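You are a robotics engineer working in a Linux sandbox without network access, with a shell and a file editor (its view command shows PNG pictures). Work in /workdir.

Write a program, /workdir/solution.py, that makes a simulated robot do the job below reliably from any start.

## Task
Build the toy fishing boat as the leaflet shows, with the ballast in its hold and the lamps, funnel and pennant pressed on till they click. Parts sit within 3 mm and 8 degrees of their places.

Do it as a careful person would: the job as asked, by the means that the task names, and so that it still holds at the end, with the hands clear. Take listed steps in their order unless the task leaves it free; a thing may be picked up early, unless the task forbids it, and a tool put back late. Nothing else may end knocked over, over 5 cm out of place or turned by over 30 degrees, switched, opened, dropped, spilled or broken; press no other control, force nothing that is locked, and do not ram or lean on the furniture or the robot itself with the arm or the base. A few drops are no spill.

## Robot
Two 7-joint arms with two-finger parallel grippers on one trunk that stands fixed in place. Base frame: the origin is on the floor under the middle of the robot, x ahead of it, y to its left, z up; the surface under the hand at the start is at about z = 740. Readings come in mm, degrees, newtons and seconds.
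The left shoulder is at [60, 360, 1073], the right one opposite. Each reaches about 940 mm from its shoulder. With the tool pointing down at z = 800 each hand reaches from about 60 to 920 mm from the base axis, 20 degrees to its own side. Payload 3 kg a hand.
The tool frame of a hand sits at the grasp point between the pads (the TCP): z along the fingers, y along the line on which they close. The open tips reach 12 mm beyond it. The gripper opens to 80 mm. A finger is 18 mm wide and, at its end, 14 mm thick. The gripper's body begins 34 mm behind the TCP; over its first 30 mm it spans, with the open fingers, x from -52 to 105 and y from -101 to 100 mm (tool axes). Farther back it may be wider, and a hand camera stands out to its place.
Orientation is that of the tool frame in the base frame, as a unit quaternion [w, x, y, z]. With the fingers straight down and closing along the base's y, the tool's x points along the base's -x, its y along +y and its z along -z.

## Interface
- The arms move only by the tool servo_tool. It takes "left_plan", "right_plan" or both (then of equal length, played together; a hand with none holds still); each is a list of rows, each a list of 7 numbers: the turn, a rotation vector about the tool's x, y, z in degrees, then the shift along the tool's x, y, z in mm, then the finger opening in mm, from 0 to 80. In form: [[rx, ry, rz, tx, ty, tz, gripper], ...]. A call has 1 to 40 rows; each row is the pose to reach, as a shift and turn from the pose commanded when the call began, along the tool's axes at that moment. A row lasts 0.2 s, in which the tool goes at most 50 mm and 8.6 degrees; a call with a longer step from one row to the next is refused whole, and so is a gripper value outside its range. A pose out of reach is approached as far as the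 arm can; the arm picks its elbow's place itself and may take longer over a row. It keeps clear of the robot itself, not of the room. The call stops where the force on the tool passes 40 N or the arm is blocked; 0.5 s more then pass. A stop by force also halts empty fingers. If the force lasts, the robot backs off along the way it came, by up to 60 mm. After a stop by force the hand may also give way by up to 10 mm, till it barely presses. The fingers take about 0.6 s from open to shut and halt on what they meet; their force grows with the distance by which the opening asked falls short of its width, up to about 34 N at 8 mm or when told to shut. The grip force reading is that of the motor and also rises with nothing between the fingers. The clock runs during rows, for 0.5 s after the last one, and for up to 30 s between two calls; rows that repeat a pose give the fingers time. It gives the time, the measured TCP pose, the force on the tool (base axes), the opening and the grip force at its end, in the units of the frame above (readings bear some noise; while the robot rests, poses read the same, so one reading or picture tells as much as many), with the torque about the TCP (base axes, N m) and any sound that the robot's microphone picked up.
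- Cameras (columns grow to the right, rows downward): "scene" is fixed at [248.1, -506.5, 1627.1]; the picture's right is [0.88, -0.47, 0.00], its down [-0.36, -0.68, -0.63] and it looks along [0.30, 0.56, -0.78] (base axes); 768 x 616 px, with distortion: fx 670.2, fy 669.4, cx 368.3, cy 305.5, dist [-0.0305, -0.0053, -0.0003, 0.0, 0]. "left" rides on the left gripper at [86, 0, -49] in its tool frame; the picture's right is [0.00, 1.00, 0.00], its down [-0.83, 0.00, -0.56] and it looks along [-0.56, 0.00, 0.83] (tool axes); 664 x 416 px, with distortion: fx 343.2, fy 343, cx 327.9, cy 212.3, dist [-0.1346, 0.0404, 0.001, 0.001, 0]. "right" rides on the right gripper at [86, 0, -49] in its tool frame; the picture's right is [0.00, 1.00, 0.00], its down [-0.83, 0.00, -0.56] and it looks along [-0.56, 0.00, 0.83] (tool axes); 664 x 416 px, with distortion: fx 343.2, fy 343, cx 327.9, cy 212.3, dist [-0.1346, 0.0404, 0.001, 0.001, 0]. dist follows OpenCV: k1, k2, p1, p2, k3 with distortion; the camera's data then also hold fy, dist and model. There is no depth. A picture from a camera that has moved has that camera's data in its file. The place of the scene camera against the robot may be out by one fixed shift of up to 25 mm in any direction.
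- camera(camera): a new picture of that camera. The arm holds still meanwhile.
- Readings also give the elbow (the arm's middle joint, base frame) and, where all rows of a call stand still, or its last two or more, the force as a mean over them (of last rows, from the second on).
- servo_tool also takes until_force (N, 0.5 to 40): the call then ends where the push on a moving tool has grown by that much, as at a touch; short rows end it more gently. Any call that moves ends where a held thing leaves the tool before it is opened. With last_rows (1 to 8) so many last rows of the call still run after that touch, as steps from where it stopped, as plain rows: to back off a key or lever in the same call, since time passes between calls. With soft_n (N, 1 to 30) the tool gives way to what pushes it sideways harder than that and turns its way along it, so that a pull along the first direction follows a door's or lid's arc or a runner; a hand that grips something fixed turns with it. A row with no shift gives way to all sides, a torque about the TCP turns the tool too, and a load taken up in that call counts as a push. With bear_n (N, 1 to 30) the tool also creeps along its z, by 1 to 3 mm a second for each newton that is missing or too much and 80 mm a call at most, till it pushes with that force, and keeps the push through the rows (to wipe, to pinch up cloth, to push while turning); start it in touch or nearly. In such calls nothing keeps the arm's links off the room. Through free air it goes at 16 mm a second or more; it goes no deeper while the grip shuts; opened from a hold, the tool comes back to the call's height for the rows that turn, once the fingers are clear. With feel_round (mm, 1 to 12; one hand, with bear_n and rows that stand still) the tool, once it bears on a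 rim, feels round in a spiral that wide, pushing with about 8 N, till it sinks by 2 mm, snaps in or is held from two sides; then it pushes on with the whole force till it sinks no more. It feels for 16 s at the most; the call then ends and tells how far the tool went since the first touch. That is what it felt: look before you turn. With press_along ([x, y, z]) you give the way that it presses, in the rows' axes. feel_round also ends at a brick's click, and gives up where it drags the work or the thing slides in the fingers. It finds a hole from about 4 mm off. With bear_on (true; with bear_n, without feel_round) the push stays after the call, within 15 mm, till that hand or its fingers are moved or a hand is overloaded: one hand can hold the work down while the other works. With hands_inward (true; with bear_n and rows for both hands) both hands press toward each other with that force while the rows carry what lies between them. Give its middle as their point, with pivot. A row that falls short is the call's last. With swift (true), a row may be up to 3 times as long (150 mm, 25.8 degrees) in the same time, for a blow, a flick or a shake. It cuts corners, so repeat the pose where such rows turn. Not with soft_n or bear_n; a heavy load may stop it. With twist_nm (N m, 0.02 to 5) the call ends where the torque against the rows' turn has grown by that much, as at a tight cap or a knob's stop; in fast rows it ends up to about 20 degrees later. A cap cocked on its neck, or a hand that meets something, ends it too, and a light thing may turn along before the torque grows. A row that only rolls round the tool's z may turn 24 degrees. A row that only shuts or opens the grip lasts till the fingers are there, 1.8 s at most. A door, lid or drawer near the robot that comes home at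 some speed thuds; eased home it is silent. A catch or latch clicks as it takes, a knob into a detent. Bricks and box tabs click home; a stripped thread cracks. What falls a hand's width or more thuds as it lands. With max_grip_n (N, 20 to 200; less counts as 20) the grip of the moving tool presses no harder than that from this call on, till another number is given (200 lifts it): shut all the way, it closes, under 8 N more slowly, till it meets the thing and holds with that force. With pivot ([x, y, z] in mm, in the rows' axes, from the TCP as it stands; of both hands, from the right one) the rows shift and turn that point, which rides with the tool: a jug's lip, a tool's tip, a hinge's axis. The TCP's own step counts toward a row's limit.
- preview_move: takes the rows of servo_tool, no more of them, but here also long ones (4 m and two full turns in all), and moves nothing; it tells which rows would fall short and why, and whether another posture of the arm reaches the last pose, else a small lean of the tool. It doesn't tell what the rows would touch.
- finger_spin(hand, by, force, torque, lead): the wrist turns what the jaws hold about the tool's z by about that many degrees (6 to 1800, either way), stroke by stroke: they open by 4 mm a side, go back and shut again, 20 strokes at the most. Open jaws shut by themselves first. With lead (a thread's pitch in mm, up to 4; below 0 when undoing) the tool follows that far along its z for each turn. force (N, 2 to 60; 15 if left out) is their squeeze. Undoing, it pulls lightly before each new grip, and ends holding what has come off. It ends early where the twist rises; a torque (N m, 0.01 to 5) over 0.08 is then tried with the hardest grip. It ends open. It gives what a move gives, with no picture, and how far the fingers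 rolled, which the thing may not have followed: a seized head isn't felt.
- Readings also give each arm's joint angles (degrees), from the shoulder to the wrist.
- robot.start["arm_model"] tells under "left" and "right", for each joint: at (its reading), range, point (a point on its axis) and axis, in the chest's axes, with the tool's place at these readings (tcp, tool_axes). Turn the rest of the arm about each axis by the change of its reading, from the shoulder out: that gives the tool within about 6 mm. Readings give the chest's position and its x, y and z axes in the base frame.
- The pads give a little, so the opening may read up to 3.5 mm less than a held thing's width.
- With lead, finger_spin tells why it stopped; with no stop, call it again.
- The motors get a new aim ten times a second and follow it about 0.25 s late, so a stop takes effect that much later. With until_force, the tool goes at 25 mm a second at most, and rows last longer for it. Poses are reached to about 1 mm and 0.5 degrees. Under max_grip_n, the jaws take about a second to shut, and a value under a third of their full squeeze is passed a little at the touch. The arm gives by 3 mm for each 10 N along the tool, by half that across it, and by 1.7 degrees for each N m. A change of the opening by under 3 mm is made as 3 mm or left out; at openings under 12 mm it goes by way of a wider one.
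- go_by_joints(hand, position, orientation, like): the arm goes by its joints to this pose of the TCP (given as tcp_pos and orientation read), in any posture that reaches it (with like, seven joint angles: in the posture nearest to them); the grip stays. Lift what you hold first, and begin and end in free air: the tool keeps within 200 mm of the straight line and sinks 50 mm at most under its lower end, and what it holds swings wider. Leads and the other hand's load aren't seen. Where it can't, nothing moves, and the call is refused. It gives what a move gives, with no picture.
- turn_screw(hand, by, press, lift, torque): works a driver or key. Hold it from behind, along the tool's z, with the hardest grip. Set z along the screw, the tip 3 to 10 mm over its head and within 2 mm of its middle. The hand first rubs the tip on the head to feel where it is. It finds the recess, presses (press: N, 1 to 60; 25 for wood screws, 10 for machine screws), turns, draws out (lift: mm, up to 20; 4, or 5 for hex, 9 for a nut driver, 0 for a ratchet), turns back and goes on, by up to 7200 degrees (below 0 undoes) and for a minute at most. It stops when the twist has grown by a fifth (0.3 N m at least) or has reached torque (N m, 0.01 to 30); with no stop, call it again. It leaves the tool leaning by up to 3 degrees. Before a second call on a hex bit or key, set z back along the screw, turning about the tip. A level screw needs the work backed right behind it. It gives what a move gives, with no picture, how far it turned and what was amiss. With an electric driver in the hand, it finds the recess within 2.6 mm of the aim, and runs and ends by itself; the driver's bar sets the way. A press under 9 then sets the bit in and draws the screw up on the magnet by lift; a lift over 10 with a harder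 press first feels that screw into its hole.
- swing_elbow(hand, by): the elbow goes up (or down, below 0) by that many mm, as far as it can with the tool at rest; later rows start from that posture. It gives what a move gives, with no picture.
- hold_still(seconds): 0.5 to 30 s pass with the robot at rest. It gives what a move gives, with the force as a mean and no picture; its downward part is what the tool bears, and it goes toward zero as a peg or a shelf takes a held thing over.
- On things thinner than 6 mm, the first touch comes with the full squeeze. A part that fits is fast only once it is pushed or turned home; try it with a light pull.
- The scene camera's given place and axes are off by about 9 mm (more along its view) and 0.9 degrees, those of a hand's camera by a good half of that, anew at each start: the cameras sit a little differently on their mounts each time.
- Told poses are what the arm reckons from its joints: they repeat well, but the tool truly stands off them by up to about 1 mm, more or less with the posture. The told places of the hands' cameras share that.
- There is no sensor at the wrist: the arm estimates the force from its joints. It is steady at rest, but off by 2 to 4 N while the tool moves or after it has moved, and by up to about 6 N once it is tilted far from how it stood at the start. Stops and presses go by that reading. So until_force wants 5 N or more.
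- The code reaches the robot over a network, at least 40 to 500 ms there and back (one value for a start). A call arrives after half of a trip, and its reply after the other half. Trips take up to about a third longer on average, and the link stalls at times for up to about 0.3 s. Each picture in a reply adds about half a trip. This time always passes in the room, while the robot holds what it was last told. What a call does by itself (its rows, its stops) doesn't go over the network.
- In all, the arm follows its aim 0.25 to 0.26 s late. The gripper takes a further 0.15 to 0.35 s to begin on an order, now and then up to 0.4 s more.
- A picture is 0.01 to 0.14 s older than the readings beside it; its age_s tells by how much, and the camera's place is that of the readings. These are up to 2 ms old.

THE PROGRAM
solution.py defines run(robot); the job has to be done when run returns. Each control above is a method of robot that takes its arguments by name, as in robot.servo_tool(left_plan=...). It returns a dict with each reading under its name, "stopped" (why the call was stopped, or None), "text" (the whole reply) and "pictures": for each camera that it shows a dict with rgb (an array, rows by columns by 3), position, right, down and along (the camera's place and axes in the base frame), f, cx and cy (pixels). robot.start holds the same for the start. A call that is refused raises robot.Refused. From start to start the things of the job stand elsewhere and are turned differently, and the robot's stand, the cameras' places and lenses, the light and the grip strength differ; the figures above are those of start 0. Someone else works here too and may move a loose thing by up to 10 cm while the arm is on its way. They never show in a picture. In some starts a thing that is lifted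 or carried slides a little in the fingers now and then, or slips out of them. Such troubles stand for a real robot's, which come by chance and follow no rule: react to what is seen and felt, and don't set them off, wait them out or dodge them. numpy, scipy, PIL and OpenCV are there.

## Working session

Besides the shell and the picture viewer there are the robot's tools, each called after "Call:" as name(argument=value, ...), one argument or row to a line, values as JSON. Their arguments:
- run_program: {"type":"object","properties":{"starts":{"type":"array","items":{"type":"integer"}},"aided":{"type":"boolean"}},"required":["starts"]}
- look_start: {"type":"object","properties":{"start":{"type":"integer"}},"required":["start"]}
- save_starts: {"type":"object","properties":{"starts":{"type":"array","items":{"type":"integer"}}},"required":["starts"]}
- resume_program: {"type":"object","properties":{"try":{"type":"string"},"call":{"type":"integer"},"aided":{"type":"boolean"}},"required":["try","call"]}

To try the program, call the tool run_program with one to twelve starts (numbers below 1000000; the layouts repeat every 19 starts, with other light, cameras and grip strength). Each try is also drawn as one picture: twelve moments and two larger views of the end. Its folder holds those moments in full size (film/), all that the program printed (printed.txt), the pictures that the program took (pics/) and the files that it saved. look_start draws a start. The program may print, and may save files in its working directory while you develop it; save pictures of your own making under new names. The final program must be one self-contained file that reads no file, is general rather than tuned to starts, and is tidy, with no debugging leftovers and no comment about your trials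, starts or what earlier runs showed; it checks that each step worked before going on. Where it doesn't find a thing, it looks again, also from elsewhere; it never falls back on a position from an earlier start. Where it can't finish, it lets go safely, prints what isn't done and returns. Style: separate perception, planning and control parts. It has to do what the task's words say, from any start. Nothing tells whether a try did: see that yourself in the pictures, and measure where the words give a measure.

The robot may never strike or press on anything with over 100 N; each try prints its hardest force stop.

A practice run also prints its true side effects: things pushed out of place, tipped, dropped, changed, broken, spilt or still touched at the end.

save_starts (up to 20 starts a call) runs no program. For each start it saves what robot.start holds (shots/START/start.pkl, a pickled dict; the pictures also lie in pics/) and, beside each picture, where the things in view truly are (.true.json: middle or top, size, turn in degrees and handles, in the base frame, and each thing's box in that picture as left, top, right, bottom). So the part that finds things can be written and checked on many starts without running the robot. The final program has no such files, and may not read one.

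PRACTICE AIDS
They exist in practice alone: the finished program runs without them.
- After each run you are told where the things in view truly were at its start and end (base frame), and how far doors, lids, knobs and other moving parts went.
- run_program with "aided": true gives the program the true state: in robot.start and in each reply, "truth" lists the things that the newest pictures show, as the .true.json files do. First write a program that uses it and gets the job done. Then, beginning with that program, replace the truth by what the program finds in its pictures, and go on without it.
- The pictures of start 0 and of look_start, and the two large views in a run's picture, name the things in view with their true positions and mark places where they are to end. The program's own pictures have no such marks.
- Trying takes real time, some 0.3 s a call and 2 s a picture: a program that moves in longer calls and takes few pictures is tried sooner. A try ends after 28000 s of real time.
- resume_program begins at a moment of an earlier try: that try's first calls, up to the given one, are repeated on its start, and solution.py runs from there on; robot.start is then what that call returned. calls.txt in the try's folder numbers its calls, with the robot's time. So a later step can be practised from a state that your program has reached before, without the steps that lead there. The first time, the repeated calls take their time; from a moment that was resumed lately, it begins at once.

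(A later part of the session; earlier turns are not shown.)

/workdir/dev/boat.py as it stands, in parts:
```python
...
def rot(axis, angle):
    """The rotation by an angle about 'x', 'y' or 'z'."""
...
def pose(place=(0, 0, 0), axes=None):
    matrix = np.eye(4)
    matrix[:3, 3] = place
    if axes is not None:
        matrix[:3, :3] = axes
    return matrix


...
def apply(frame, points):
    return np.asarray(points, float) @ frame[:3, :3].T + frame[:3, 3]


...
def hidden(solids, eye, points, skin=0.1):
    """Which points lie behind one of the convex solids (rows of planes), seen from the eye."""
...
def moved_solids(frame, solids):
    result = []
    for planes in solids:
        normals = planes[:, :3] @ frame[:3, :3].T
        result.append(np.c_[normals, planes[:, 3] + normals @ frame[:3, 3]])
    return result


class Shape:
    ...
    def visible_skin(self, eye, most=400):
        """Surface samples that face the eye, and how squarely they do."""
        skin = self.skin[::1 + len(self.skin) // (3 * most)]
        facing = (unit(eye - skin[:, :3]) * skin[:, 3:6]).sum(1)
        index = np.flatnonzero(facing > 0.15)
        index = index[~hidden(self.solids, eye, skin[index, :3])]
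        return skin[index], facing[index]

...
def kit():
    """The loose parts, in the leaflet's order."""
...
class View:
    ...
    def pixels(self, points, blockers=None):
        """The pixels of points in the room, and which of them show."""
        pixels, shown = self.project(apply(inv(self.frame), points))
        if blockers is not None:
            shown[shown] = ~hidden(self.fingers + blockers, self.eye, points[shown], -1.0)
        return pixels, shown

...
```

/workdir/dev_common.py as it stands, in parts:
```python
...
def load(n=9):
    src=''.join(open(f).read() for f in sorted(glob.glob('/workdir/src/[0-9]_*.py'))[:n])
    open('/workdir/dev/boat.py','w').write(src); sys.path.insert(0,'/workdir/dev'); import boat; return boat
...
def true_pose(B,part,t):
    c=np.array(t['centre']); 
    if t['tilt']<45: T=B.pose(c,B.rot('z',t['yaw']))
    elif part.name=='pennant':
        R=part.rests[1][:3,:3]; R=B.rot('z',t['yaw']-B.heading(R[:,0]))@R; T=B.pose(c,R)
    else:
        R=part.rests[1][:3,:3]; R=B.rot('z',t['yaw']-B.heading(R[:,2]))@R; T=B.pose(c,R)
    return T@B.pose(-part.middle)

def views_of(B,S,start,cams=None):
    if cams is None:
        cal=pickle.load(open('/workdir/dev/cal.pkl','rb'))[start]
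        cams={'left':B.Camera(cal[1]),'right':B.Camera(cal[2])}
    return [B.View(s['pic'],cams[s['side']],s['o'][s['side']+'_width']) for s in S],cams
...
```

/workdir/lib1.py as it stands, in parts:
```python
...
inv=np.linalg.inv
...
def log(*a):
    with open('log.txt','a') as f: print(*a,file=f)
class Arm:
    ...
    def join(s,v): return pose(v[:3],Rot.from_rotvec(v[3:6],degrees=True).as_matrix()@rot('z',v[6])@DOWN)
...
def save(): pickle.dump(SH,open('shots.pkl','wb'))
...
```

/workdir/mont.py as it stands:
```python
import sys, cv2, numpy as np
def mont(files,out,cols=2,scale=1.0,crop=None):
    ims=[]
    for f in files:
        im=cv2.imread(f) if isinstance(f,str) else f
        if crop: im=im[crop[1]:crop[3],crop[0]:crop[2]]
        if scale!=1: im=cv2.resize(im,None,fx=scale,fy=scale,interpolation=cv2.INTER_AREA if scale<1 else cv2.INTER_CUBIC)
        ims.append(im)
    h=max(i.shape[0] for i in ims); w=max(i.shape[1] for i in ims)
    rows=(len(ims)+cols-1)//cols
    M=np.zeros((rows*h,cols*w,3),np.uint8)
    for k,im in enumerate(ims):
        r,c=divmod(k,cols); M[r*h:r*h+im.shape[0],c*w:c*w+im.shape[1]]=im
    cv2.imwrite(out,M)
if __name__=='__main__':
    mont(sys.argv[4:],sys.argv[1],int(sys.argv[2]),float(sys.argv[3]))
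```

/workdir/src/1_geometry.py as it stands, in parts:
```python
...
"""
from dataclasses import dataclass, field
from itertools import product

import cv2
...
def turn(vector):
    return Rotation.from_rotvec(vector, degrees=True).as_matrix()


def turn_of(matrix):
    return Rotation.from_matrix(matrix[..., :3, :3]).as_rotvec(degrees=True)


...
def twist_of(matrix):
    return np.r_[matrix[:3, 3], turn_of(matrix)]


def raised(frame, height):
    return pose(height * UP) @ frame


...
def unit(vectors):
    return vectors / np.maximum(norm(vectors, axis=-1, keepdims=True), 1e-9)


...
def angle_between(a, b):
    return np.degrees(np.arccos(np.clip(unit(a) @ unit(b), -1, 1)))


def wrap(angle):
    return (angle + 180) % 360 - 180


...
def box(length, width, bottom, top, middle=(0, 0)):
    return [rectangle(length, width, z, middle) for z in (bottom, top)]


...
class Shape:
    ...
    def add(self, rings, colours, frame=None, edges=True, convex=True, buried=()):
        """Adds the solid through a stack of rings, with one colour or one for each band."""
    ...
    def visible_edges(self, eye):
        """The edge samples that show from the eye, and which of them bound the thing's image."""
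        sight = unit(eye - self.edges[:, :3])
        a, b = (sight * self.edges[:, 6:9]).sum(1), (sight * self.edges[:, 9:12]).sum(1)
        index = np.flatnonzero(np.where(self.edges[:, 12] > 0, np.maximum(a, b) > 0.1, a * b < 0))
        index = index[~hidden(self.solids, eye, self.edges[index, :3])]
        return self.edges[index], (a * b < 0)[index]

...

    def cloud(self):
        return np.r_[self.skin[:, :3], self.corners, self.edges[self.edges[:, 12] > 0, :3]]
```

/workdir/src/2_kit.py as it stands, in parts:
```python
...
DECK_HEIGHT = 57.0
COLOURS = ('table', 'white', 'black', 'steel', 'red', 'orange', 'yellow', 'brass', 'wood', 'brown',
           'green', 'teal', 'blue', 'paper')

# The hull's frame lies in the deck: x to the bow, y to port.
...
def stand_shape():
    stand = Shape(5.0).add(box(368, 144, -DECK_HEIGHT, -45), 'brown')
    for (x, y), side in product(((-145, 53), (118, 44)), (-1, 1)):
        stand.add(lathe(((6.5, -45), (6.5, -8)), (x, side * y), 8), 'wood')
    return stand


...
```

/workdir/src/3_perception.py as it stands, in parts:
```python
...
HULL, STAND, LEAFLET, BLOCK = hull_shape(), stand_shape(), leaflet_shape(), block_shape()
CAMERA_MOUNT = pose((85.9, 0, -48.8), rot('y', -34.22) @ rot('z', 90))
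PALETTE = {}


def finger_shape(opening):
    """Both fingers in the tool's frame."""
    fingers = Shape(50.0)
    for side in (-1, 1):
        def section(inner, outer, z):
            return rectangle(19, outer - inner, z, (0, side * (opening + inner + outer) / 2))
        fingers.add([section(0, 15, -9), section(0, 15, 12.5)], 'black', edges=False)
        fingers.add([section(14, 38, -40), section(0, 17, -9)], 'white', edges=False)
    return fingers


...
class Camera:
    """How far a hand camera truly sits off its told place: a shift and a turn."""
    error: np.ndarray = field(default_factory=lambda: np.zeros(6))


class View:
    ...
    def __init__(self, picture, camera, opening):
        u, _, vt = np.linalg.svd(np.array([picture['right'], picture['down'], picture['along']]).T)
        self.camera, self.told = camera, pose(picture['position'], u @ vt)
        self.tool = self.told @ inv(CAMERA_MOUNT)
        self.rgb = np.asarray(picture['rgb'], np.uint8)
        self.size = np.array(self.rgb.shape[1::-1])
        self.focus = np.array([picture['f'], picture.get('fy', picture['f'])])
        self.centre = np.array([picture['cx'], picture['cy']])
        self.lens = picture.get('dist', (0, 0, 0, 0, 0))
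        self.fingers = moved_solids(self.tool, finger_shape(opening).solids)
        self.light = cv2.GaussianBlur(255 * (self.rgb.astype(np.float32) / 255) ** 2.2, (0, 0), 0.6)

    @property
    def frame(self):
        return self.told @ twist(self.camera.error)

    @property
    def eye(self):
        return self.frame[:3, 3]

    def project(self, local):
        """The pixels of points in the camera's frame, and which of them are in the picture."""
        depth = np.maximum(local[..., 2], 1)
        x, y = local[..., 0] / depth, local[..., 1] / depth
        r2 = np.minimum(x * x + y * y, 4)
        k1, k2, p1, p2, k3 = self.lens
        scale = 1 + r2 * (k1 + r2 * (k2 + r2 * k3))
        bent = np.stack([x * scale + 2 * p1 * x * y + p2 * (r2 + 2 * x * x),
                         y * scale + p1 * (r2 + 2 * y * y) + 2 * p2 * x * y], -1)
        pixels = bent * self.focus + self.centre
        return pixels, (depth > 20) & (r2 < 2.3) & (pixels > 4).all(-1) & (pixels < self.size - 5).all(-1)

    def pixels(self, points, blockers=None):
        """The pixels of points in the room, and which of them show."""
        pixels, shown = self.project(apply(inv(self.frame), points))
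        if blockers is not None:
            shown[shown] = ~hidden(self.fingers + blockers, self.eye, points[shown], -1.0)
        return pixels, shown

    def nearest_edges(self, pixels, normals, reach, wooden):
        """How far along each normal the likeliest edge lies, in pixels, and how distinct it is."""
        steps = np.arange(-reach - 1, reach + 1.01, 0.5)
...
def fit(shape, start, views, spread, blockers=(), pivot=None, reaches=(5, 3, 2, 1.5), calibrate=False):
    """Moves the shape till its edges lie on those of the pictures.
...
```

View /workdir/v/a.png

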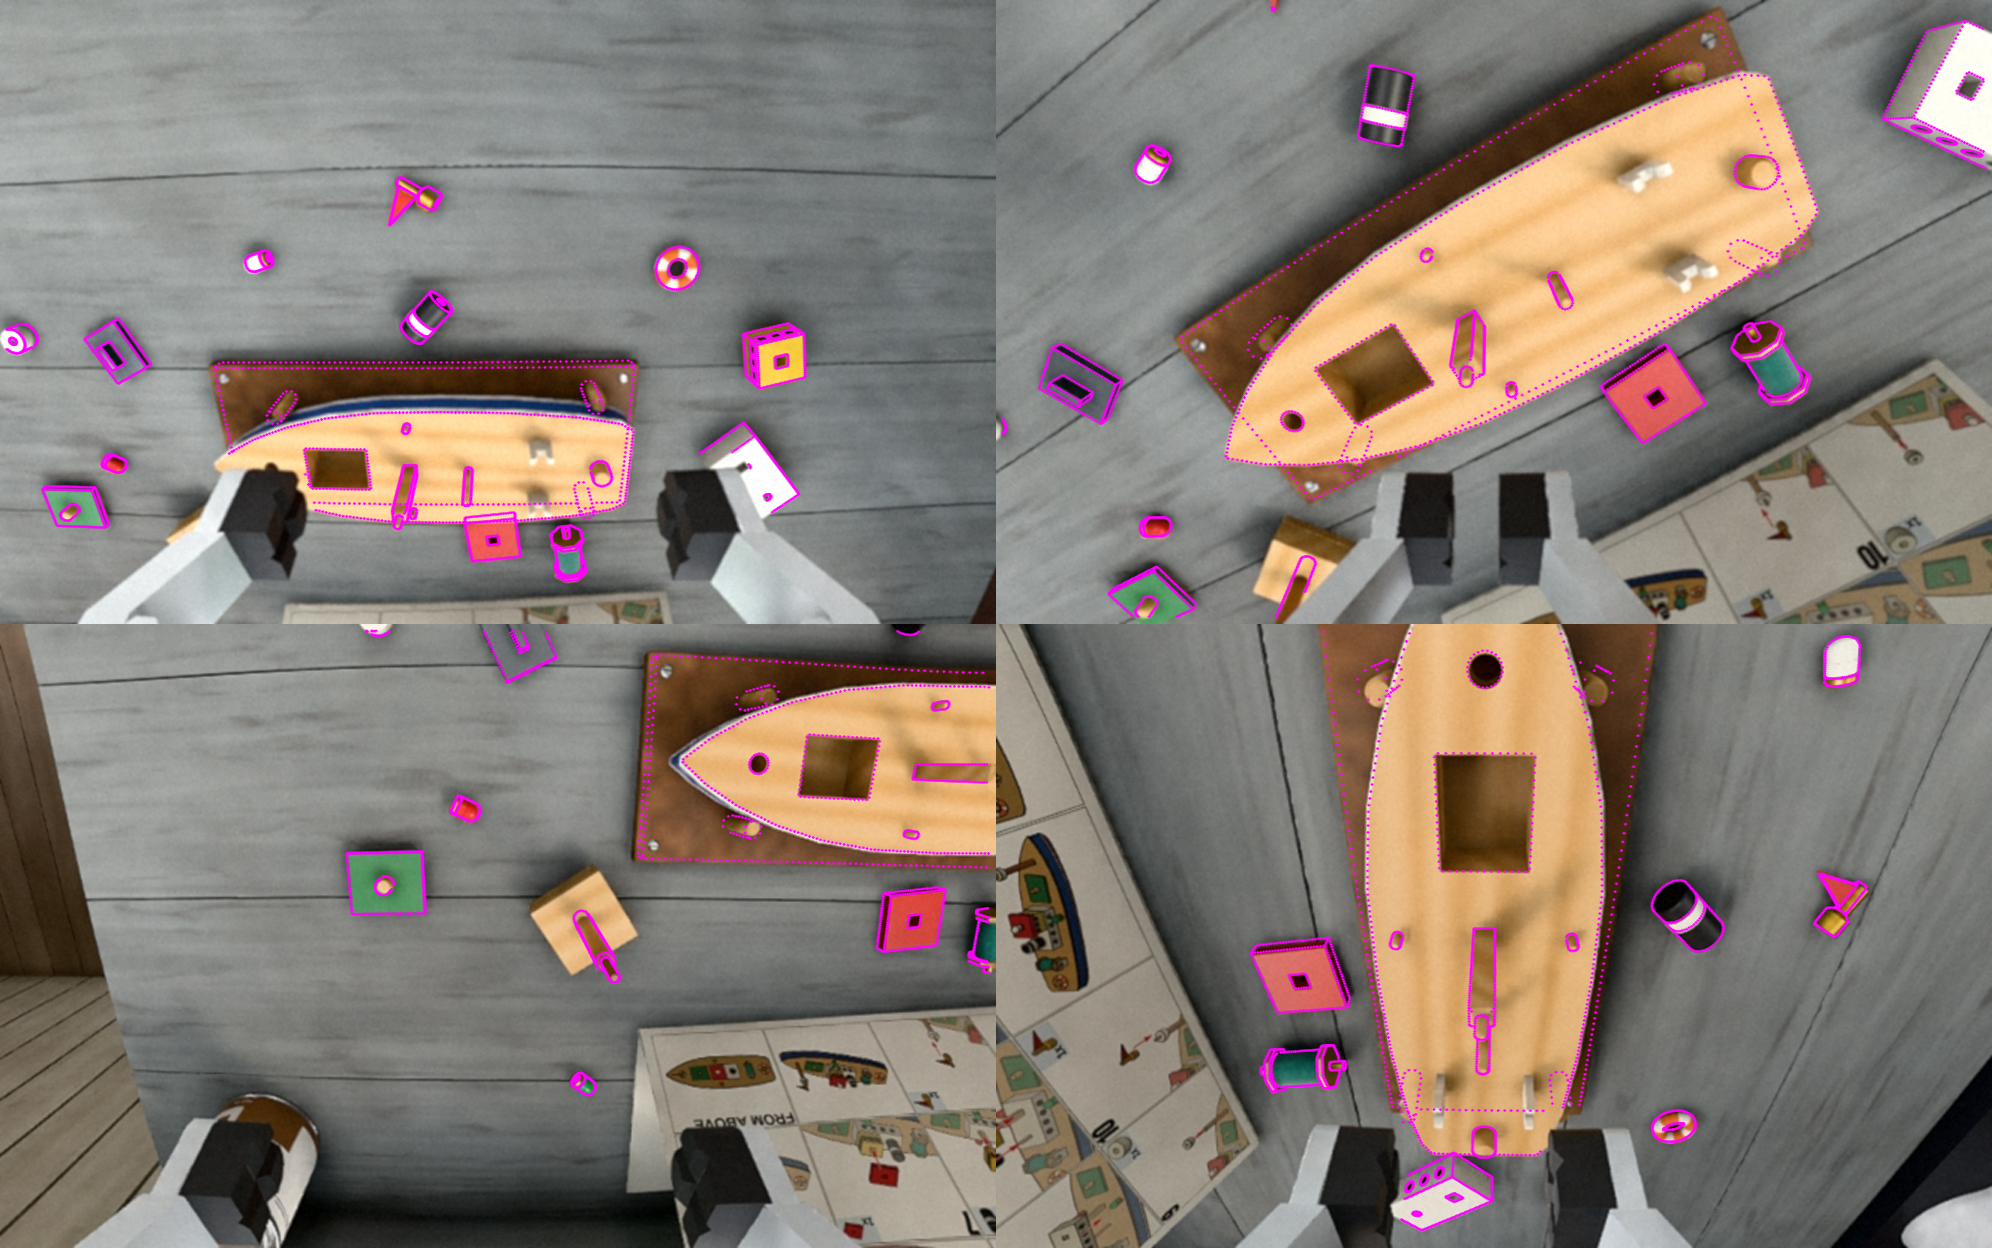

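```bash
cd /workdir && cat > t4.py <<'EOF'
from dev_common import *
B=load(); K=B.kit(); cal=pickle.load(open('dev/cal.pkl','rb')); P=pickle.load(open('dev/poses.pkl','rb'))
def tones(rgb):
    t=np.log(cv2.GaussianBlur(rgb.astype(np.float32),(0,0),0.8)+16)
    return np.dstack([t[...,0]-t[...,1],t[...,2]-t[...,1],t.mean(2)])
D=[];REF=[]
rng=np.random.default_rng(0)
for st in range(19):
    S=pickle.load(open(f'data/s{st}.pkl','rb')); V,cams=views_of(B,S,st); H=cal[st][0]; t=P[st]['truth']
    L=B.pose(np.r_[t['leaflet']['centre'][:2],740],B.rot('z',t['leaflet']['yaw']+90))@B.pose((-96.5,0,0))
    Bl=B.pose(np.r_[t['mast block']['centre'][:2],740],B.rot('z',t['mast block']['yaw']))
    things=[(p.shape,P[st][p.name],p.name) for p in K]+[(B.HULL,H,'hull'),(B.STAND,H,'stand'),(B.LEAFLET,L,'leaflet'),(B.BLOCK,Bl,'block')]
    sol=[B.moved_solids(T,s.solids if n not in('lifebuoy',) else s.solids[::2]) for s,T,n in things]
    for vi,v in enumerate(V):
        if vi%10 in(5,7): continue
        f=tones(v.rgb)
        g=np.c_[rng.uniform(300,960,1500),H[1,3]+rng.uniform(-600,600,1500),np.full(1500,740)]
        uv,ok=v.pixels(g); g=g[ok]; uv=uv[ok]
        ok=~B.hidden(v.fingers+sum(sol,[]),v.eye,g,-4); uv=uv[ok].round().astype(int)
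        x=f[uv[:,1],uv[:,0]]; ref=np.median(x,0); REF.append(np.r_[st,vi,ref])
        D.append(np.c_[x-ref,np.zeros(len(x)),np.full(len(x),-1),np.full(len(x),st),np.full(len(x),vi)])
        for k,(s,T,n) in enumerate(things):
            if not v.pixels(T[None,:3,3])[1][0] and k<14: continue
            sk,fa=s.visible_skin(B.apply(np.linalg.inv(T),v.eye),100); keep=rng.random(len(sk))<fa; sk=sk[keep]
            uv,ok=v.pixels(B.apply(T,sk[:,:3]),sum(sol[:k]+sol[k+1:],[])); uv=uv[ok].round().astype(int)
            x=f[uv[:,1],uv[:,0]]; D.append(np.c_[x-ref,sk[ok,6],np.full(len(x),k),np.full(len(x),st),np.full(len(x),vi)])
D=np.vstack(D); np.save('dev/col.npy',D); REF=np.array(REF)
for st in range(19): r=REF[REF[:,0]==st]; print(st,r[:9,2:].mean(0),r[:9,2:].std(0),r[9:,2:].mean(0),r[9:,2:].std(0))
names=[x[2] for x in things]+['table']
for c,n in enumerate(B.COLOURS):
    for k in np.unique(D[D[:,3]==c,4]).astype(int):
        x=D[(D[:,3]==c)&(D[:,4]==k),:3]; print(n,names[k],len(x),np.percentile(x,[10,50,90],axis=0).T.ravel())
EOF
time python3 t4.py
```

```text
0 [ 0.04 -0.05  4.79] [0.01 0.   0.09] [ 0.01 -0.04  4.92] [0.   0.   0.06]
1 [ 0.   -0.04  4.98] [0.   0.   0.08] [ 0.   -0.04  4.99] [0.   0.   0.04]
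2 [ 0.02 -0.04  4.95] [0.03 0.01 0.07] [-0.05 -0.    5.  ] [0.   0.   0.08]
3 [-0.02 -0.01  4.96] [0.01 0.01 0.06] [-0.01 -0.02  4.92] [0.   0.   0.04]
4 [ 0.   -0.02  4.98] [0.01 0.   0.05] [-0.01 -0.02  4.87] [0.   0.   0.05]
5 [-0.01 -0.02  5.08] [0.02 0.01 0.06] [-0.06  0.02  5.05] [0.   0.   0.06]
6 [-0.   -0.02  4.97] [0.01 0.01 0.05] [ 0.02 -0.04  4.87] [0.   0.   0.04]
7 [-0.02 -0.03  4.92] [0.01 0.   0.07] [ 0.01 -0.03  4.91] [0.   0.   0.04]
8 [-0.02 -0.04  4.95] [0.02 0.01 0.05] [ 0.03 -0.06  4.92] [0.   0.   0.04]
9 [ 0.02 -0.05  4.91] [0.01 0.   0.04] [ 0.   -0.04  4.87] [0.   0.   0.05]
10 [-0.   -0.02  4.97] [0.01 0.01 0.06] [-0.01 -0.    5.02] [0.   0.   0.05]
11 [-0.   -0.03  4.97] [0.01 0.01 0.06] [-0.02 -0.    4.98] [0.   0.   0.03]
12 [-0.02 -0.01  4.93] [0.   0.01 0.07] [-0.02 -0.03  4.93] [0.   0.   0.06]
13 [-0.03 -0.    4.95] [0.01 0.01 0.05] [ 0.01 -0.02  4.94] [0.   0.   0.02]
14 [-0.02 -0.03  4.94] [0.01 0.01 0.06] [-0.02 -0.01  4.87] [0.   0.   0.04]
15 [-0.01 -0.02  4.91] [0.01 0.   0.07] [-0.03 -0.02  5.  ] [0.   0.   0.05]
16 [-0.03 -0.02  5.04] [0.01 0.01 0.06] [-0.01 -0.03  5.02] [0.   0.   0.05]
17 [ 0.   -0.02  4.89] [0.   0.01 0.05] [ 0.01 -0.04  4.89] [0.   0.   0.08]
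18 [ 0.06 -0.07  4.91] [0.04 0.02 0.07] [-0.05 -0.01  4.88] [0.   0.   0.03]
table table 114058 [-0.01  0.    0.01 -0.01  0.    0.01 -0.22  0.    0.12]
white lifebuoy 6128 [ 0.04  0.09  0.26 -0.13 -0.05 -0.03  0.03  0.43  0.58]
white deck house 10982 [ 0.01  0.03  0.05 -0.05 -0.03 -0.01 -0.03  0.57  0.65]
white funnel 2473 [ 0.02  0.04  0.07 -0.06 -0.03 -0.01 -0.06  0.5   0.62]
white roof lamp 8357 [ 0.01  0.03  0.07 -0.08 -0.03 -0.01 -0.03  0.46  0.6 ]
white lookout tub 9534 [ 0.01  0.03  0.05 -0.06 -0.03 -0.01 -0.3   0.44  0.59]
white hull 994 [ 0.05  0.12  0.18 -0.21 -0.13 -0.05  0.04  0.3   0.56]
black funnel 10653 [ 0.01  0.05  0.2  -0.12 -0.02  0.03 -1.68 -0.78 -0.13]
black hull 736 [-0.06  0.32  0.49 -0.67 -0.32  0.18 -1.54 -0.87 -0.1 ]
steel ballast 8459 [-0.05 -0.03 -0.01  0.02  0.05  0.07 -0.76 -0.14  0.05]
red port lamp 9613 [ 0.54  1.02  1.4  -0.45 -0.15 -0.03 -0.97 -0.46 -0.02]
red roof 12541 [ 0.47  0.84  1.26 -0.18 -0.06 -0.02 -0.65 -0.11  0.18]
red pennant 4033 [ 0.4   0.86  1.1  -0.58 -0.08 -0.01 -0.41 -0.22 -0.02]
orange lifebuoy 10174 [ 0.34  0.55  0.68 -0.72 -0.37 -0.17 -0.46 -0.    0.23]
yellow wheelhouse 10771 [ 0.13  0.19  0.21 -1.21 -0.73 -0.42 -0.63  0.19  0.37]
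brass starboard lamp 2397 [-0.08  0.12  0.22 -1.05 -0.6  -0.27 -0.84 -0.34  0.12]
brass port lamp 3027 [ 0.15  0.26  0.46 -1.04 -0.57 -0.23 -0.88 -0.38  0.13]
brass net drum 472 [ 0.13  0.24  0.34 -1.13 -0.73 -0.28 -0.87 -0.44  0.01]
brass roof lamp 2993 [ 0.09  0.17  0.25 -0.95 -0.44 -0.18 -0.79 -0.29  0.24]
brass pennant 6612 [ 0.13  0.23  0.34 -1.28 -0.79 -0.28 -0.86 -0.38  0.09]
wood hatch cover 586 [-0.08  0.18  0.25 -0.62 -0.39 -0.28 -0.42  0.03  0.33]
wood net drum 3021 [ 0.12  0.24  0.35 -0.83 -0.42 -0.21 -0.89 -0.35  0.21]
wood hull 16839 [ 0.19  0.23  0.27 -0.42 -0.31 -0.25  0.12  0.32  0.4 ]
wood stand 888 [ 0.04  0.34  0.42 -0.8  -0.43 -0.01 -1.15 -0.55  0.01]
wood block 11732 [ 0.19  0.23  0.3  -0.63 -0.34 -0.27 -0.56  0.2   0.35]
brown mast 5302 [ 0.3   0.46  0.53 -1.18 -0.84 -0.33 -0.86 -0.61 -0.17]
brown stand 7445 [ 0.29  0.39  0.46 -0.79 -0.48 -0.25 -1.26 -0.68 -0.25]
green starboard lamp 8110 [-1.33 -0.86 -0.32 -0.66 -0.53 -0.33 -0.84 -0.37 -0.04]
green hatch cover 7056 [-0.54 -0.43 -0.26 -0.41 -0.34 -0.26 -0.44 -0.17 -0.08]
teal net drum 4023 [-0.98 -0.54 -0.11 -0.19 -0.08 -0.04 -0.88 -0.31  0.02]
blue hull 720 [-0.83 -0.21  0.08 -0.04  0.33  0.57 -0.99 -0.59  0.31]
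paper leaflet 5275 [ 0.02  0.05  0.16 -0.27 -0.06 -0.04 -0.6   0.13  0.3 ]
real	0m18.080s
user	0m18.026s
sys	0m0.244s
```

```bash
cd /workdir && python3 - <<'EOF'
s=open('src/1_geometry.py').read()
s=s.replace("from dataclasses import dataclass, field\n","from dataclasses import dataclass, field\nfrom functools import cached_property\n")
open('src/1_geometry.py','w').write(s)
s=open('src/2_kit.py').read()
s=s.replace("""COLOURS = ('table', 'white', 'black', 'steel', 'red', 'orange', 'yellow', 'brass', 'wood', 'brown',
           'green', 'teal', 'blue', 'paper')
""","""
# The ranges of hue, saturation and brightness that each colour shows, measured against the table's grey.
PALETTE = {
    'table': ((-180, 180), (-1, 0.05), (-0.9, 0.3)),
    'white': ((-180, 180), (-1, 0.2), (0.28, 9)),
    'black': ((-180, 180), (-1, 0.25), (-9, -0.5)),
    'steel': ((90, 155), (0.03, 0.14), (-1.5, 0.4)),
    'paper': ((-100, -10), (0.04, 0.45), (-0.9, 0.5)),
    'red': ((-24, 10), (0.3, 9), (-9, 9)),
    'orange': ((-52, -15), (0.3, 9), (-9, 9)),
    'yellow': ((-88, -66), (0.3, 9), (-9, 9)),
    'brass': ((-92, -56), (0.25, 9), (-9, 9)),
    'wood': ((-72, -42), (0.25, 1.0), (-0.7, 9)),
    'brown': ((-72, -36), (0.3, 9), (-9, -0.1)),
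    'green': ((-162, -120), (0.25, 9), (-9, 9)),
    'teal': ((-190, -158), (0.15, 9), (-9, 9)),
    'blue': ((95, 150), (0.2, 9), (-9, 9)),
}
COLOURS = tuple(PALETTE)
""")
s=s.replace("box(368, 144, -DECK_HEIGHT, -45)","box(372, 150, -DECK_HEIGHT, -45)").replace("((-145, 53), (118, 44))","((-147, 54), (116, 46))")
open('src/2_kit.py','w').write(s)
s=open('src/3_perception.py').read()
s=s.replace("PALETTE = {}\n","")
s=s.replace("""        fingers.add([section(0, 15, -9), section(0, 15, 12.5)], 'black', edges=False)
        fingers.add([section(14, 38, -40), section(0, 17, -9)], 'white', edges=False)""","""        fingers.add([section(0, 21, -9), section(0, 15, 12.5)], 'black', edges=False)
        fingers.add([section(14, 42, -40), section(0, 21, -9)], 'white', edges=False)""")
s=s.replace('''    """How far a hand camera truly sits off its told place: a shift and a turn."""
    error: np.ndarray = field(default_factory=lambda: np.zeros(6))
''','''    """What is learnt about a hand camera: how far it sits off its told place, and its colour cast."""
    error: np.ndarray = field(default_factory=lambda: np.zeros(6))
    cast: np.ndarray = None
''')
s=s.replace('''        self.light = cv2.GaussianBlur(255 * (self.rgb.astype(np.float32) / 255) ** 2.2, (0, 0), 0.6)
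''','''        self.light = cv2.GaussianBlur(255 * (self.rgb.astype(np.float32) / 255) ** 2.2, (0, 0), 0.6)
        self.tones = self._against_table()

    def _against_table(self):
        """Each pixel's hue, saturation and brightness, measured against the table around it."""
        red, green, blue = np.log(cv2.GaussianBlur(self.rgb.astype(np.float32), (0, 0), 0.8) + 16).transpose(2, 0, 1)
        tones = np.dstack([red - green, blue - green, (red + green + blue) / 3])
        coarse = cv2.resize(tones, None, fx=0.125, fy=0.125, interpolation=cv2.INTER_AREA)
        clear_rows = int(0.72 * len(coarse))
        if self.camera.cast is None:
            casts = coarse[:clear_rows, :, :2].reshape(-1, 2)
            self.camera.cast = casts[cKDTree(casts).query_ball_point(casts, 0.015, return_length=True).argmax()]
        grey = norm(coarse[..., :2] - self.camera.cast, axis=2) < 0.03
        grey[clear_rows:] = False
        usual = np.r_[self.camera.cast, np.median(coarse[grey, 2] if grey.any() else coarse[..., 2])]
        grey = (grey & (abs(coarse[..., 2] - usual[2]) < 0.3)).astype(np.float32)[..., None]
        local = cv2.GaussianBlur((coarse - usual) * grey, (0, 0), 7) / (cv2.GaussianBlur(grey, (0, 0), 7)[..., None] + 0.05)
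        tones -= cv2.resize((local + usual).astype(np.float32), tuple(self.size))
        return np.dstack([np.degrees(np.arctan2(tones[..., 1], tones[..., 0])), np.hypot(tones[..., 0], tones[..., 1]),
                          tones[..., 2]]).astype(np.float16)

    def match(self, pixels, colours):
        """How well the pixels fit the colours (indices into the palette), from 0 to 1."""
        column, row = np.moveaxis(np.clip(np.rint(pixels), 0, self.size - 1).astype(int), -1, 0)
        hue, saturation, brightness = np.moveaxis(self.tones[row, column].astype(np.float32), -1, 0)
        (hue_low, hue_high), (low, high), (dark, bright) = np.moveaxis(COLOUR_RANGES[colours], (-2, -1), (0, 1))
        hue_margin = np.where(hue_high - hue_low < 360, (hue_high - hue_low) / 2 - abs(wrap(hue - (hue_low + hue_high) / 2)), 99)
        margins = (hue_margin / 10, (saturation - low) / (0.6 * abs(low)), (high - saturation) / (0.6 * high),
                   (brightness - dark) / 0.2, (bright - brightness) / 0.2)
        return np.clip(0.5 + np.min(margins, 0), 0, 1)
''')
s=s.replace("CAMERA_MOUNT =","COLOUR_RANGES = np.array(list(PALETTE.values()), np.float32)\nCAMERA_MOUNT =")
s+='''def spread_out(shape, start, shifts, yaws, axes=np.eye(3)):
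    """The pose moved by every shift and turned by every yaw about the shape's middle, in these axes."""
    middle = apply(start, shape.middle)
    turned = np.array([pose(middle, axes @ rot('z', yaw) @ axes.T) @ pose(-middle) @ start for yaw in yaws])
    poses = np.repeat(turned[:, None], len(shifts), 1)
    poses[..., :3, 3] += np.asarray(shifts) @ axes.T
    return poses


def colour_gain(shape, poses, views, most=150):
    """For each pose, how much of the shape's image has the right colours, less what has not."""
    skin = shape.skin[::1 + len(shape.skin) // most]
    axes = np.swapaxes(poses[..., :3, :3], -1, -2)
    points, normals = skin[:, :3] @ axes + poses[..., None, :3, 3], skin[:, 3:6] @ axes
    gain = 0
    for view in views:
        pixels, shown = view.pixels(points)
        facing = np.maximum((unit(view.eye - points) * normals).sum(-1), 0)
        gain = gain + (shown * facing * (view.match(pixels, skin[:, 6].astype(int)) - 0.35)).sum(-1)
    return gain


def align_colours(shape, start, turns, views, reach):
    """The two best poses by colour, of all yaws and of shifts within reach along the table."""
    grid = np.array([(x, y, 0) for x, y in product((-1, 0, 1), repeat=2)], float)
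    yaws = np.arange(0, 360 / turns, 15) if turns else np.zeros(1)
    poses = spread_out(shape, start, np.r_[grid * reach, grid[[0, 2, 6, 8]] * reach / 2], yaws)
    gains, found = colour_gain(shape, poses, views), []
    first = gains.max(1).argmax()
    others = np.where(abs(wrap((yaws - yaws[first]) * turns)) > 50, gains.max(1), -np.inf)
    for i in [first] + [others.argmax()] * bool(turns):
        best = poses[i, gains[i].argmax()]
        for scale in (0.5, 0.5, 0.25, 0.25, 0.12, 0.06):
            near = spread_out(shape, best, grid * reach * scale, (0, -16 * scale, 16 * scale) if turns else (0,))
            best = near.reshape(-1, 4, 4)[colour_gain(shape, near, views).argmax()]
        found.append(best)
    return found


def likeness(shape, placed, views, blockers):
    """How well the shape's image has its colours and its surroundings have not, from 0 to 1."""
    inside, outside = [np.zeros((0, 2))], [np.zeros(0)]
    for view in views:
        eye = apply(inv(placed), view.eye)
        skin, facing = shape.visible_skin(eye)
        pixels, shown = view.pixels(apply(placed, skin[:, :3]), list(blockers))
        lit = 0.4 + 0.6 * np.maximum(skin[:, 3:6] @ placed[2, :3], 0)
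        inside.append(np.c_[view.match(pixels, skin[:, 6].astype(int)), facing * lit][shown])
        edges, bounding = shape.visible_edges(eye)
        if bounding.any() and len(skin):
            rim = edges[bounding]
            side = unit(np.cross(rim[:, 3:6], eye - rim[:, :3]))
            beside = rim[:, :3] + 3.5 * side * np.sign((side * (rim[:, 6:9] + rim[:, 9:12])).sum(1))[:, None]
            beside = beside[~hidden(shape.solids, eye, 2 * beside - eye)]
            pixels, shown = view.pixels(apply(placed, beside), list(blockers))
            outside.append(view.match(pixels[shown], np.bincount(skin[:, 6].astype(int)).argmax()))
    inside, outside = np.concatenate(inside), np.concatenate(outside)
    return inside[:, 0] @ inside[:, 1] / (inside[:, 1].sum() + 2) * (1 - outside.sum() / (len(outside) + 2))


def views_of(point, views, blockers, most=3):
    """The nearest views that show a point."""
    seeing = [view for view in views if view.pixels(np.array([point]), list(blockers))[1][0]]
    return sorted(seeing, key=lambda view: norm(view.eye - point))[:most]


def colour_map(colour, views, area, height, cell, blockers):
    """A level grid of points over the area, and how well each has the colour in the views that show it."""
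    x, y = np.meshgrid(np.arange(*area[0], cell), np.arange(*area[1], cell), indexing='ij')
    points = np.stack([x, y, np.full(x.shape, height)], -1)
    looked = [view.pixels(points) for view in views]
    matches = np.array([view.match(pixels, COLOURS.index(colour)) * shown for view, (pixels, shown) in zip(views, looked)])
    likely, result = matches.max(0) > 0.3, np.zeros(x.shape, np.float32)
    shown = np.array([view.pixels(points[likely], list(blockers))[1] for view in views])
    result[likely] = (matches[:, likely] * shown).sum(0) / (shown.sum(0) + 0.3)
    return points, result


def likely_spots(colour, views, area, height, size, blockers, most):
    """The places at a height where the views agree on a patch of this colour and size."""
    cell = max(3.0, size / 12)
    points, patch = colour_map(colour, views, area, height, cell, blockers)
    inner, outer = (cv2.GaussianBlur(patch, (0, 0), k * size / cell, borderType=cv2.BORDER_CONSTANT) for k in (0.3, 0.9))
    merit, spots = inner - outer, []
    while len(spots) < most and merit.max() > 0.03:
        spots.append(points.reshape(-1, 3)[merit.argmax()])
        merit[norm(points - spots[-1], axis=2) < size] = 0
    return spots


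@dataclass
class Sighting:
    pose: np.ndarray
    merit: float


def settle(shape, guess, views, blockers, shift=3.0, lean=0.2, reaches=(5, 3, 2, 1.5)):
    """Fits a thing that rests on a level surface, and judges the result."""
    placed, found = fit(shape, guess, views, (shift, shift, 1, lean, lean, 2 * shift), blockers,
                        pose(apply(guess, shape.middle)), reaches)
    return Sighting(placed, np.sqrt(found * likeness(shape, placed, views, blockers)))


def search(shape, colour, rests, turns, views, area, blockers, spots=3):
    """The best sighting of a shape in an area. Each rest is a pose that it may have there, but for place and yaw."""
    best = Sighting(np.eye(4), 0.0)
    for rest in rests:
        corners, middle = apply(rest, shape.corners), apply(rest, shape.middle)
        size = np.sqrt(np.prod(np.ptp(corners, axis=0)[:2]))
        for spot in likely_spots(colour, views, area, middle[2], size, blockers, spots):
            near = views_of(spot, views, blockers)
            start = pose(spot - middle) @ rest
            for guess in align_colours(shape, start, turns if rest[2, 2] > 0.9 else 1, near, 0.25 * size) if near else ():
                best = max(best, settle(shape, guess, near, blockers), key=lambda sighting: sighting.merit)
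    return best


'''
open('src/3_perception.py','w').write(s)
s=open('src/1_geometry.py').read()
s=s.replace('''    def cloud(self):
''','''    @cached_property
    def middle(self):
        return (self.corners.min(0) + self.corners.max(0)) / 2

    @cached_property
    def cloud(self):
''')
open('src/1_geometry.py','w').write(s)
s=open('src/2_kit.py').read()
s=s.replace('''
    @property
    def middle(self):
        return (self.shape.corners.min(0) + self.shape.corners.max(0)) / 2
''','')
open('src/2_kit.py','w').write(s)
s=open('dev_common.py').read().replace('part.middle','part.shape.middle'); open('dev_common.py','w').write(s)
EOF
cat > t5.py <<'EOF'
from dev_common import *
B=load(); K=B.kit(); cal=pickle.load(open('dev/cal.pkl','rb')); P=pickle.load(open('dev/poses.pkl','rb'))
area=((280,1000),(-600,650)); inv=np.linalg.inv
order=['deck house','roof','hatch cover','wheelhouse','net drum','ballast','lifebuoy','funnel','mast','lookout tub','pennant','port lamp','starboard lamp','roof lamp']
for st in map(int,sys.argv[1:]):
    S=[s for s in pickle.load(open(f'data/s{st}.pkl','rb')) if s['tag']=='survey']; t0=time.time()
    V,cams=views_of(B,S,st,{'left':B.Camera(),'right':B.Camera()}); t=P[st]['truth']
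    H=B.search(B.HULL,'wood',[B.pose((0,0,797))],1,V,area,[],1); print(st,'hull',round(H.merit,2),B.twist_of(inv(cal[st][0])@H.pose),round(time.time()-t0,1))
    cams['left'].error,cams['right'].error=cal[st][1:]; H=cal[st][0]
    bl=B.moved_solids(H,B.HULL.solids[:4]+B.STAND.solids[:1])
    L=B.pose(np.r_[t['leaflet']['centre'][:2],740],B.rot('z',t['leaflet']['yaw']+90))@B.pose((-96.5,0,0))
    s=B.search(B.LEAFLET,'paper',[B.pose((0,0,740))],2,V,((700,1150),(-500,500)),bl,1); print('  leaflet',round(s.merit,2),B.apply(s.pose,B.LEAFLET.middle)-B.apply(L,B.LEAFLET.middle),B.turn_of(inv(L)@s.pose),round(time.time()-t0,1))
    bl+=B.moved_solids(L,B.LEAFLET.solids)
    s=B.search(B.BLOCK,'wood',[B.pose((0,0,740))],4,V,area,bl); out=[f"block {s.merit:.2f} {np.linalg.norm(s.pose[:2,3]-t['mast block']['centre'][:2]):.1f}"]; bl+=B.moved_solids(s.pose,B.BLOCK.solids)
    for n in order:
        p=[p for p in K if p.name==n][0]
        s=B.search(p.shape,p.colour,[B.raised(r,740+8*(n=='mast')) for r in p.rests],p.turns,V,area,bl); T=P[st][n]
        e=np.linalg.norm(B.apply(s.pose,p.shape.middle)-B.apply(T,p.shape.middle)); a=B.angle_between(s.pose[:3,2],T[:3,2])
        if p.turns: a=max(a,abs(B.wrap(B.turn_of(inv(T)@s.pose)[2]*p.turns))/p.turns)
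        out.append(f"{n[:9]} {s.merit:.2f}"+(f" BAD {e:.1f} {a:.0f}" if e>2 or a>6 else '')); bl+=B.moved_solids(s.pose,p.shape.solids)
    print('  ',', '.join(out),round(time.time()-t0,1))
EOF
export OMP_NUM_THREADS=1 OPENBLAS_NUM_THREADS=1; python3 t5.py 0 1 2 3
```

```text
0 hull 0.66 [-1.07  0.93 -0.78 -0.03  0.11  0.04] 0.5
  leaflet 0.61 [ 3.96 26.94 -0.25] [0.01 0.02 0.11] 0.7
   block 0.87 1.0, deck hous 0.89, roof 0.88, hatch cov 0.75, wheelhous 0.83, net drum 0.79, ballast 0.90, lifebuoy 0.76, funnel 0.67, mast 0.85, lookout t 0.81, pennant 0.41 BAD 13.8 99, port lamp 0.63 BAD 0.8 12, starboard 0.85 BAD 0.5 7, roof lamp 0.84 13.8
1 hull 0.52 [-2.26 -2.76  0.48  0.09  0.01  0.57] 0.5
  leaflet 0.43 [ -4.59 -70.25   0.22] [ -0.03   0.   178.27] 0.6
   block 0.84 1.3, deck hous 0.95, roof 0.89, hatch cov 0.79, wheelhous 0.88, net drum 0.78, ballast 0.69, lifebuoy 0.77, funnel 0.43 BAD 559.4 159, mast 0.87, lookout t 0.77, pennant 0.74 BAD 2.7 3, port lamp 0.68, starboard 0.70 BAD 0.8 15, roof lamp 0.84 13.4
2 hull 0.44 [ 6.38 -5.65 -1.37  0.1   0.33  0.4 ] 0.7
  leaflet 0.44 [ 0.31 23.65  0.12] [ 0.   -0.02  1.33] 0.9
   block 0.86 1.6, deck hous 0.86, roof 0.88, hatch cov 0.78 BAD 2.4 0, wheelhous 0.86, net drum 0.77, ballast 0.83, lifebuoy 0.69, funnel 0.55, mast 0.85, lookout t 0.76, pennant 0.67 BAD 2.1 1, port lamp 0.74, starboard 0.70 BAD 1.6 13, roof lamp 0.64 16.7
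3 hull 0.51 [ 1.1  -1.46 -2.01  0.03  0.01  0.84] 0.5
  leaflet 0.34 [ 5.01 25.79  0.02] [0. 0. 5.] 0.6
   block 0.91 1.0, deck hous 0.90, roof 0.87, hatch cov 0.84, wheelhous 0.95, net drum 0.79, ballast 0.88, lifebuoy 0.12 BAD 509.9 33, funnel 0.35 BAD 11.1 90, mast 0.87, lookout t 0.79, pennant 0.72 BAD 2.7 3, port lamp 0.72, starboard 0.71 BAD 0.7 16, roof lamp 0.83 13.8
```

```bash
cd /workdir && cat > t6.py <<'EOF'
from dev_common import *
from mont import mont
B=load(); K=B.kit(); P=pickle.load(open('dev/poses.pkl','rb'))
ims=[]
for st,n,cols in ((1,'funnel',('black','white')),(3,'funnel',('black','white')),(3,'lifebuoy',('orange','white')),(0,'pennant',('brass','red')),(1,'ballast',('steel','table'))):
    S=[s for s in pickle.load(open(f'data/s{st}.pkl','rb')) if s['tag']=='survey']; V,cams=views_of(B,S,st); T=P[st][n]
    for v in B.views_of(T[:3,3],V,[]):
        uv=v.pixels(T[None,:3,3])[0][0].astype(int); g=np.stack(np.meshgrid(np.arange(-35,35),np.arange(-35,35)),-1)+uv; g=np.clip(g,0,v.size-1)
        ims.append(v.rgb[g[...,1],g[...,0],::-1]); m=[v.match(g,B.COLOURS.index(c)) for c in cols]; ims.append((np.dstack([m[1],m[1]*0,m[0]])*255).astype(np.uint8))
    while len(ims)%6: ims.append(ims[-1]*0)
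mont(ims,'v/a.png',6,2.5)
ims=[]
for st in (1,3):
    S=[s for s in pickle.load(open(f'data/s{st}.pkl','rb')) if s['tag']=='survey']; V,cams=views_of(B,S,st)
    for v in (V[1],V[2],V[5]):
        g=np.stack(np.meshgrid(np.arange(664),np.arange(416)),-1); ims.append((np.dstack([v.match(g,B.COLOURS.index(c)) for c in('steel','table','paper')])*255).astype(np.uint8))
mont(ims,'v/b.png',3,0.7)
EOF
python3 t6.py
```

```text
(no output)
```

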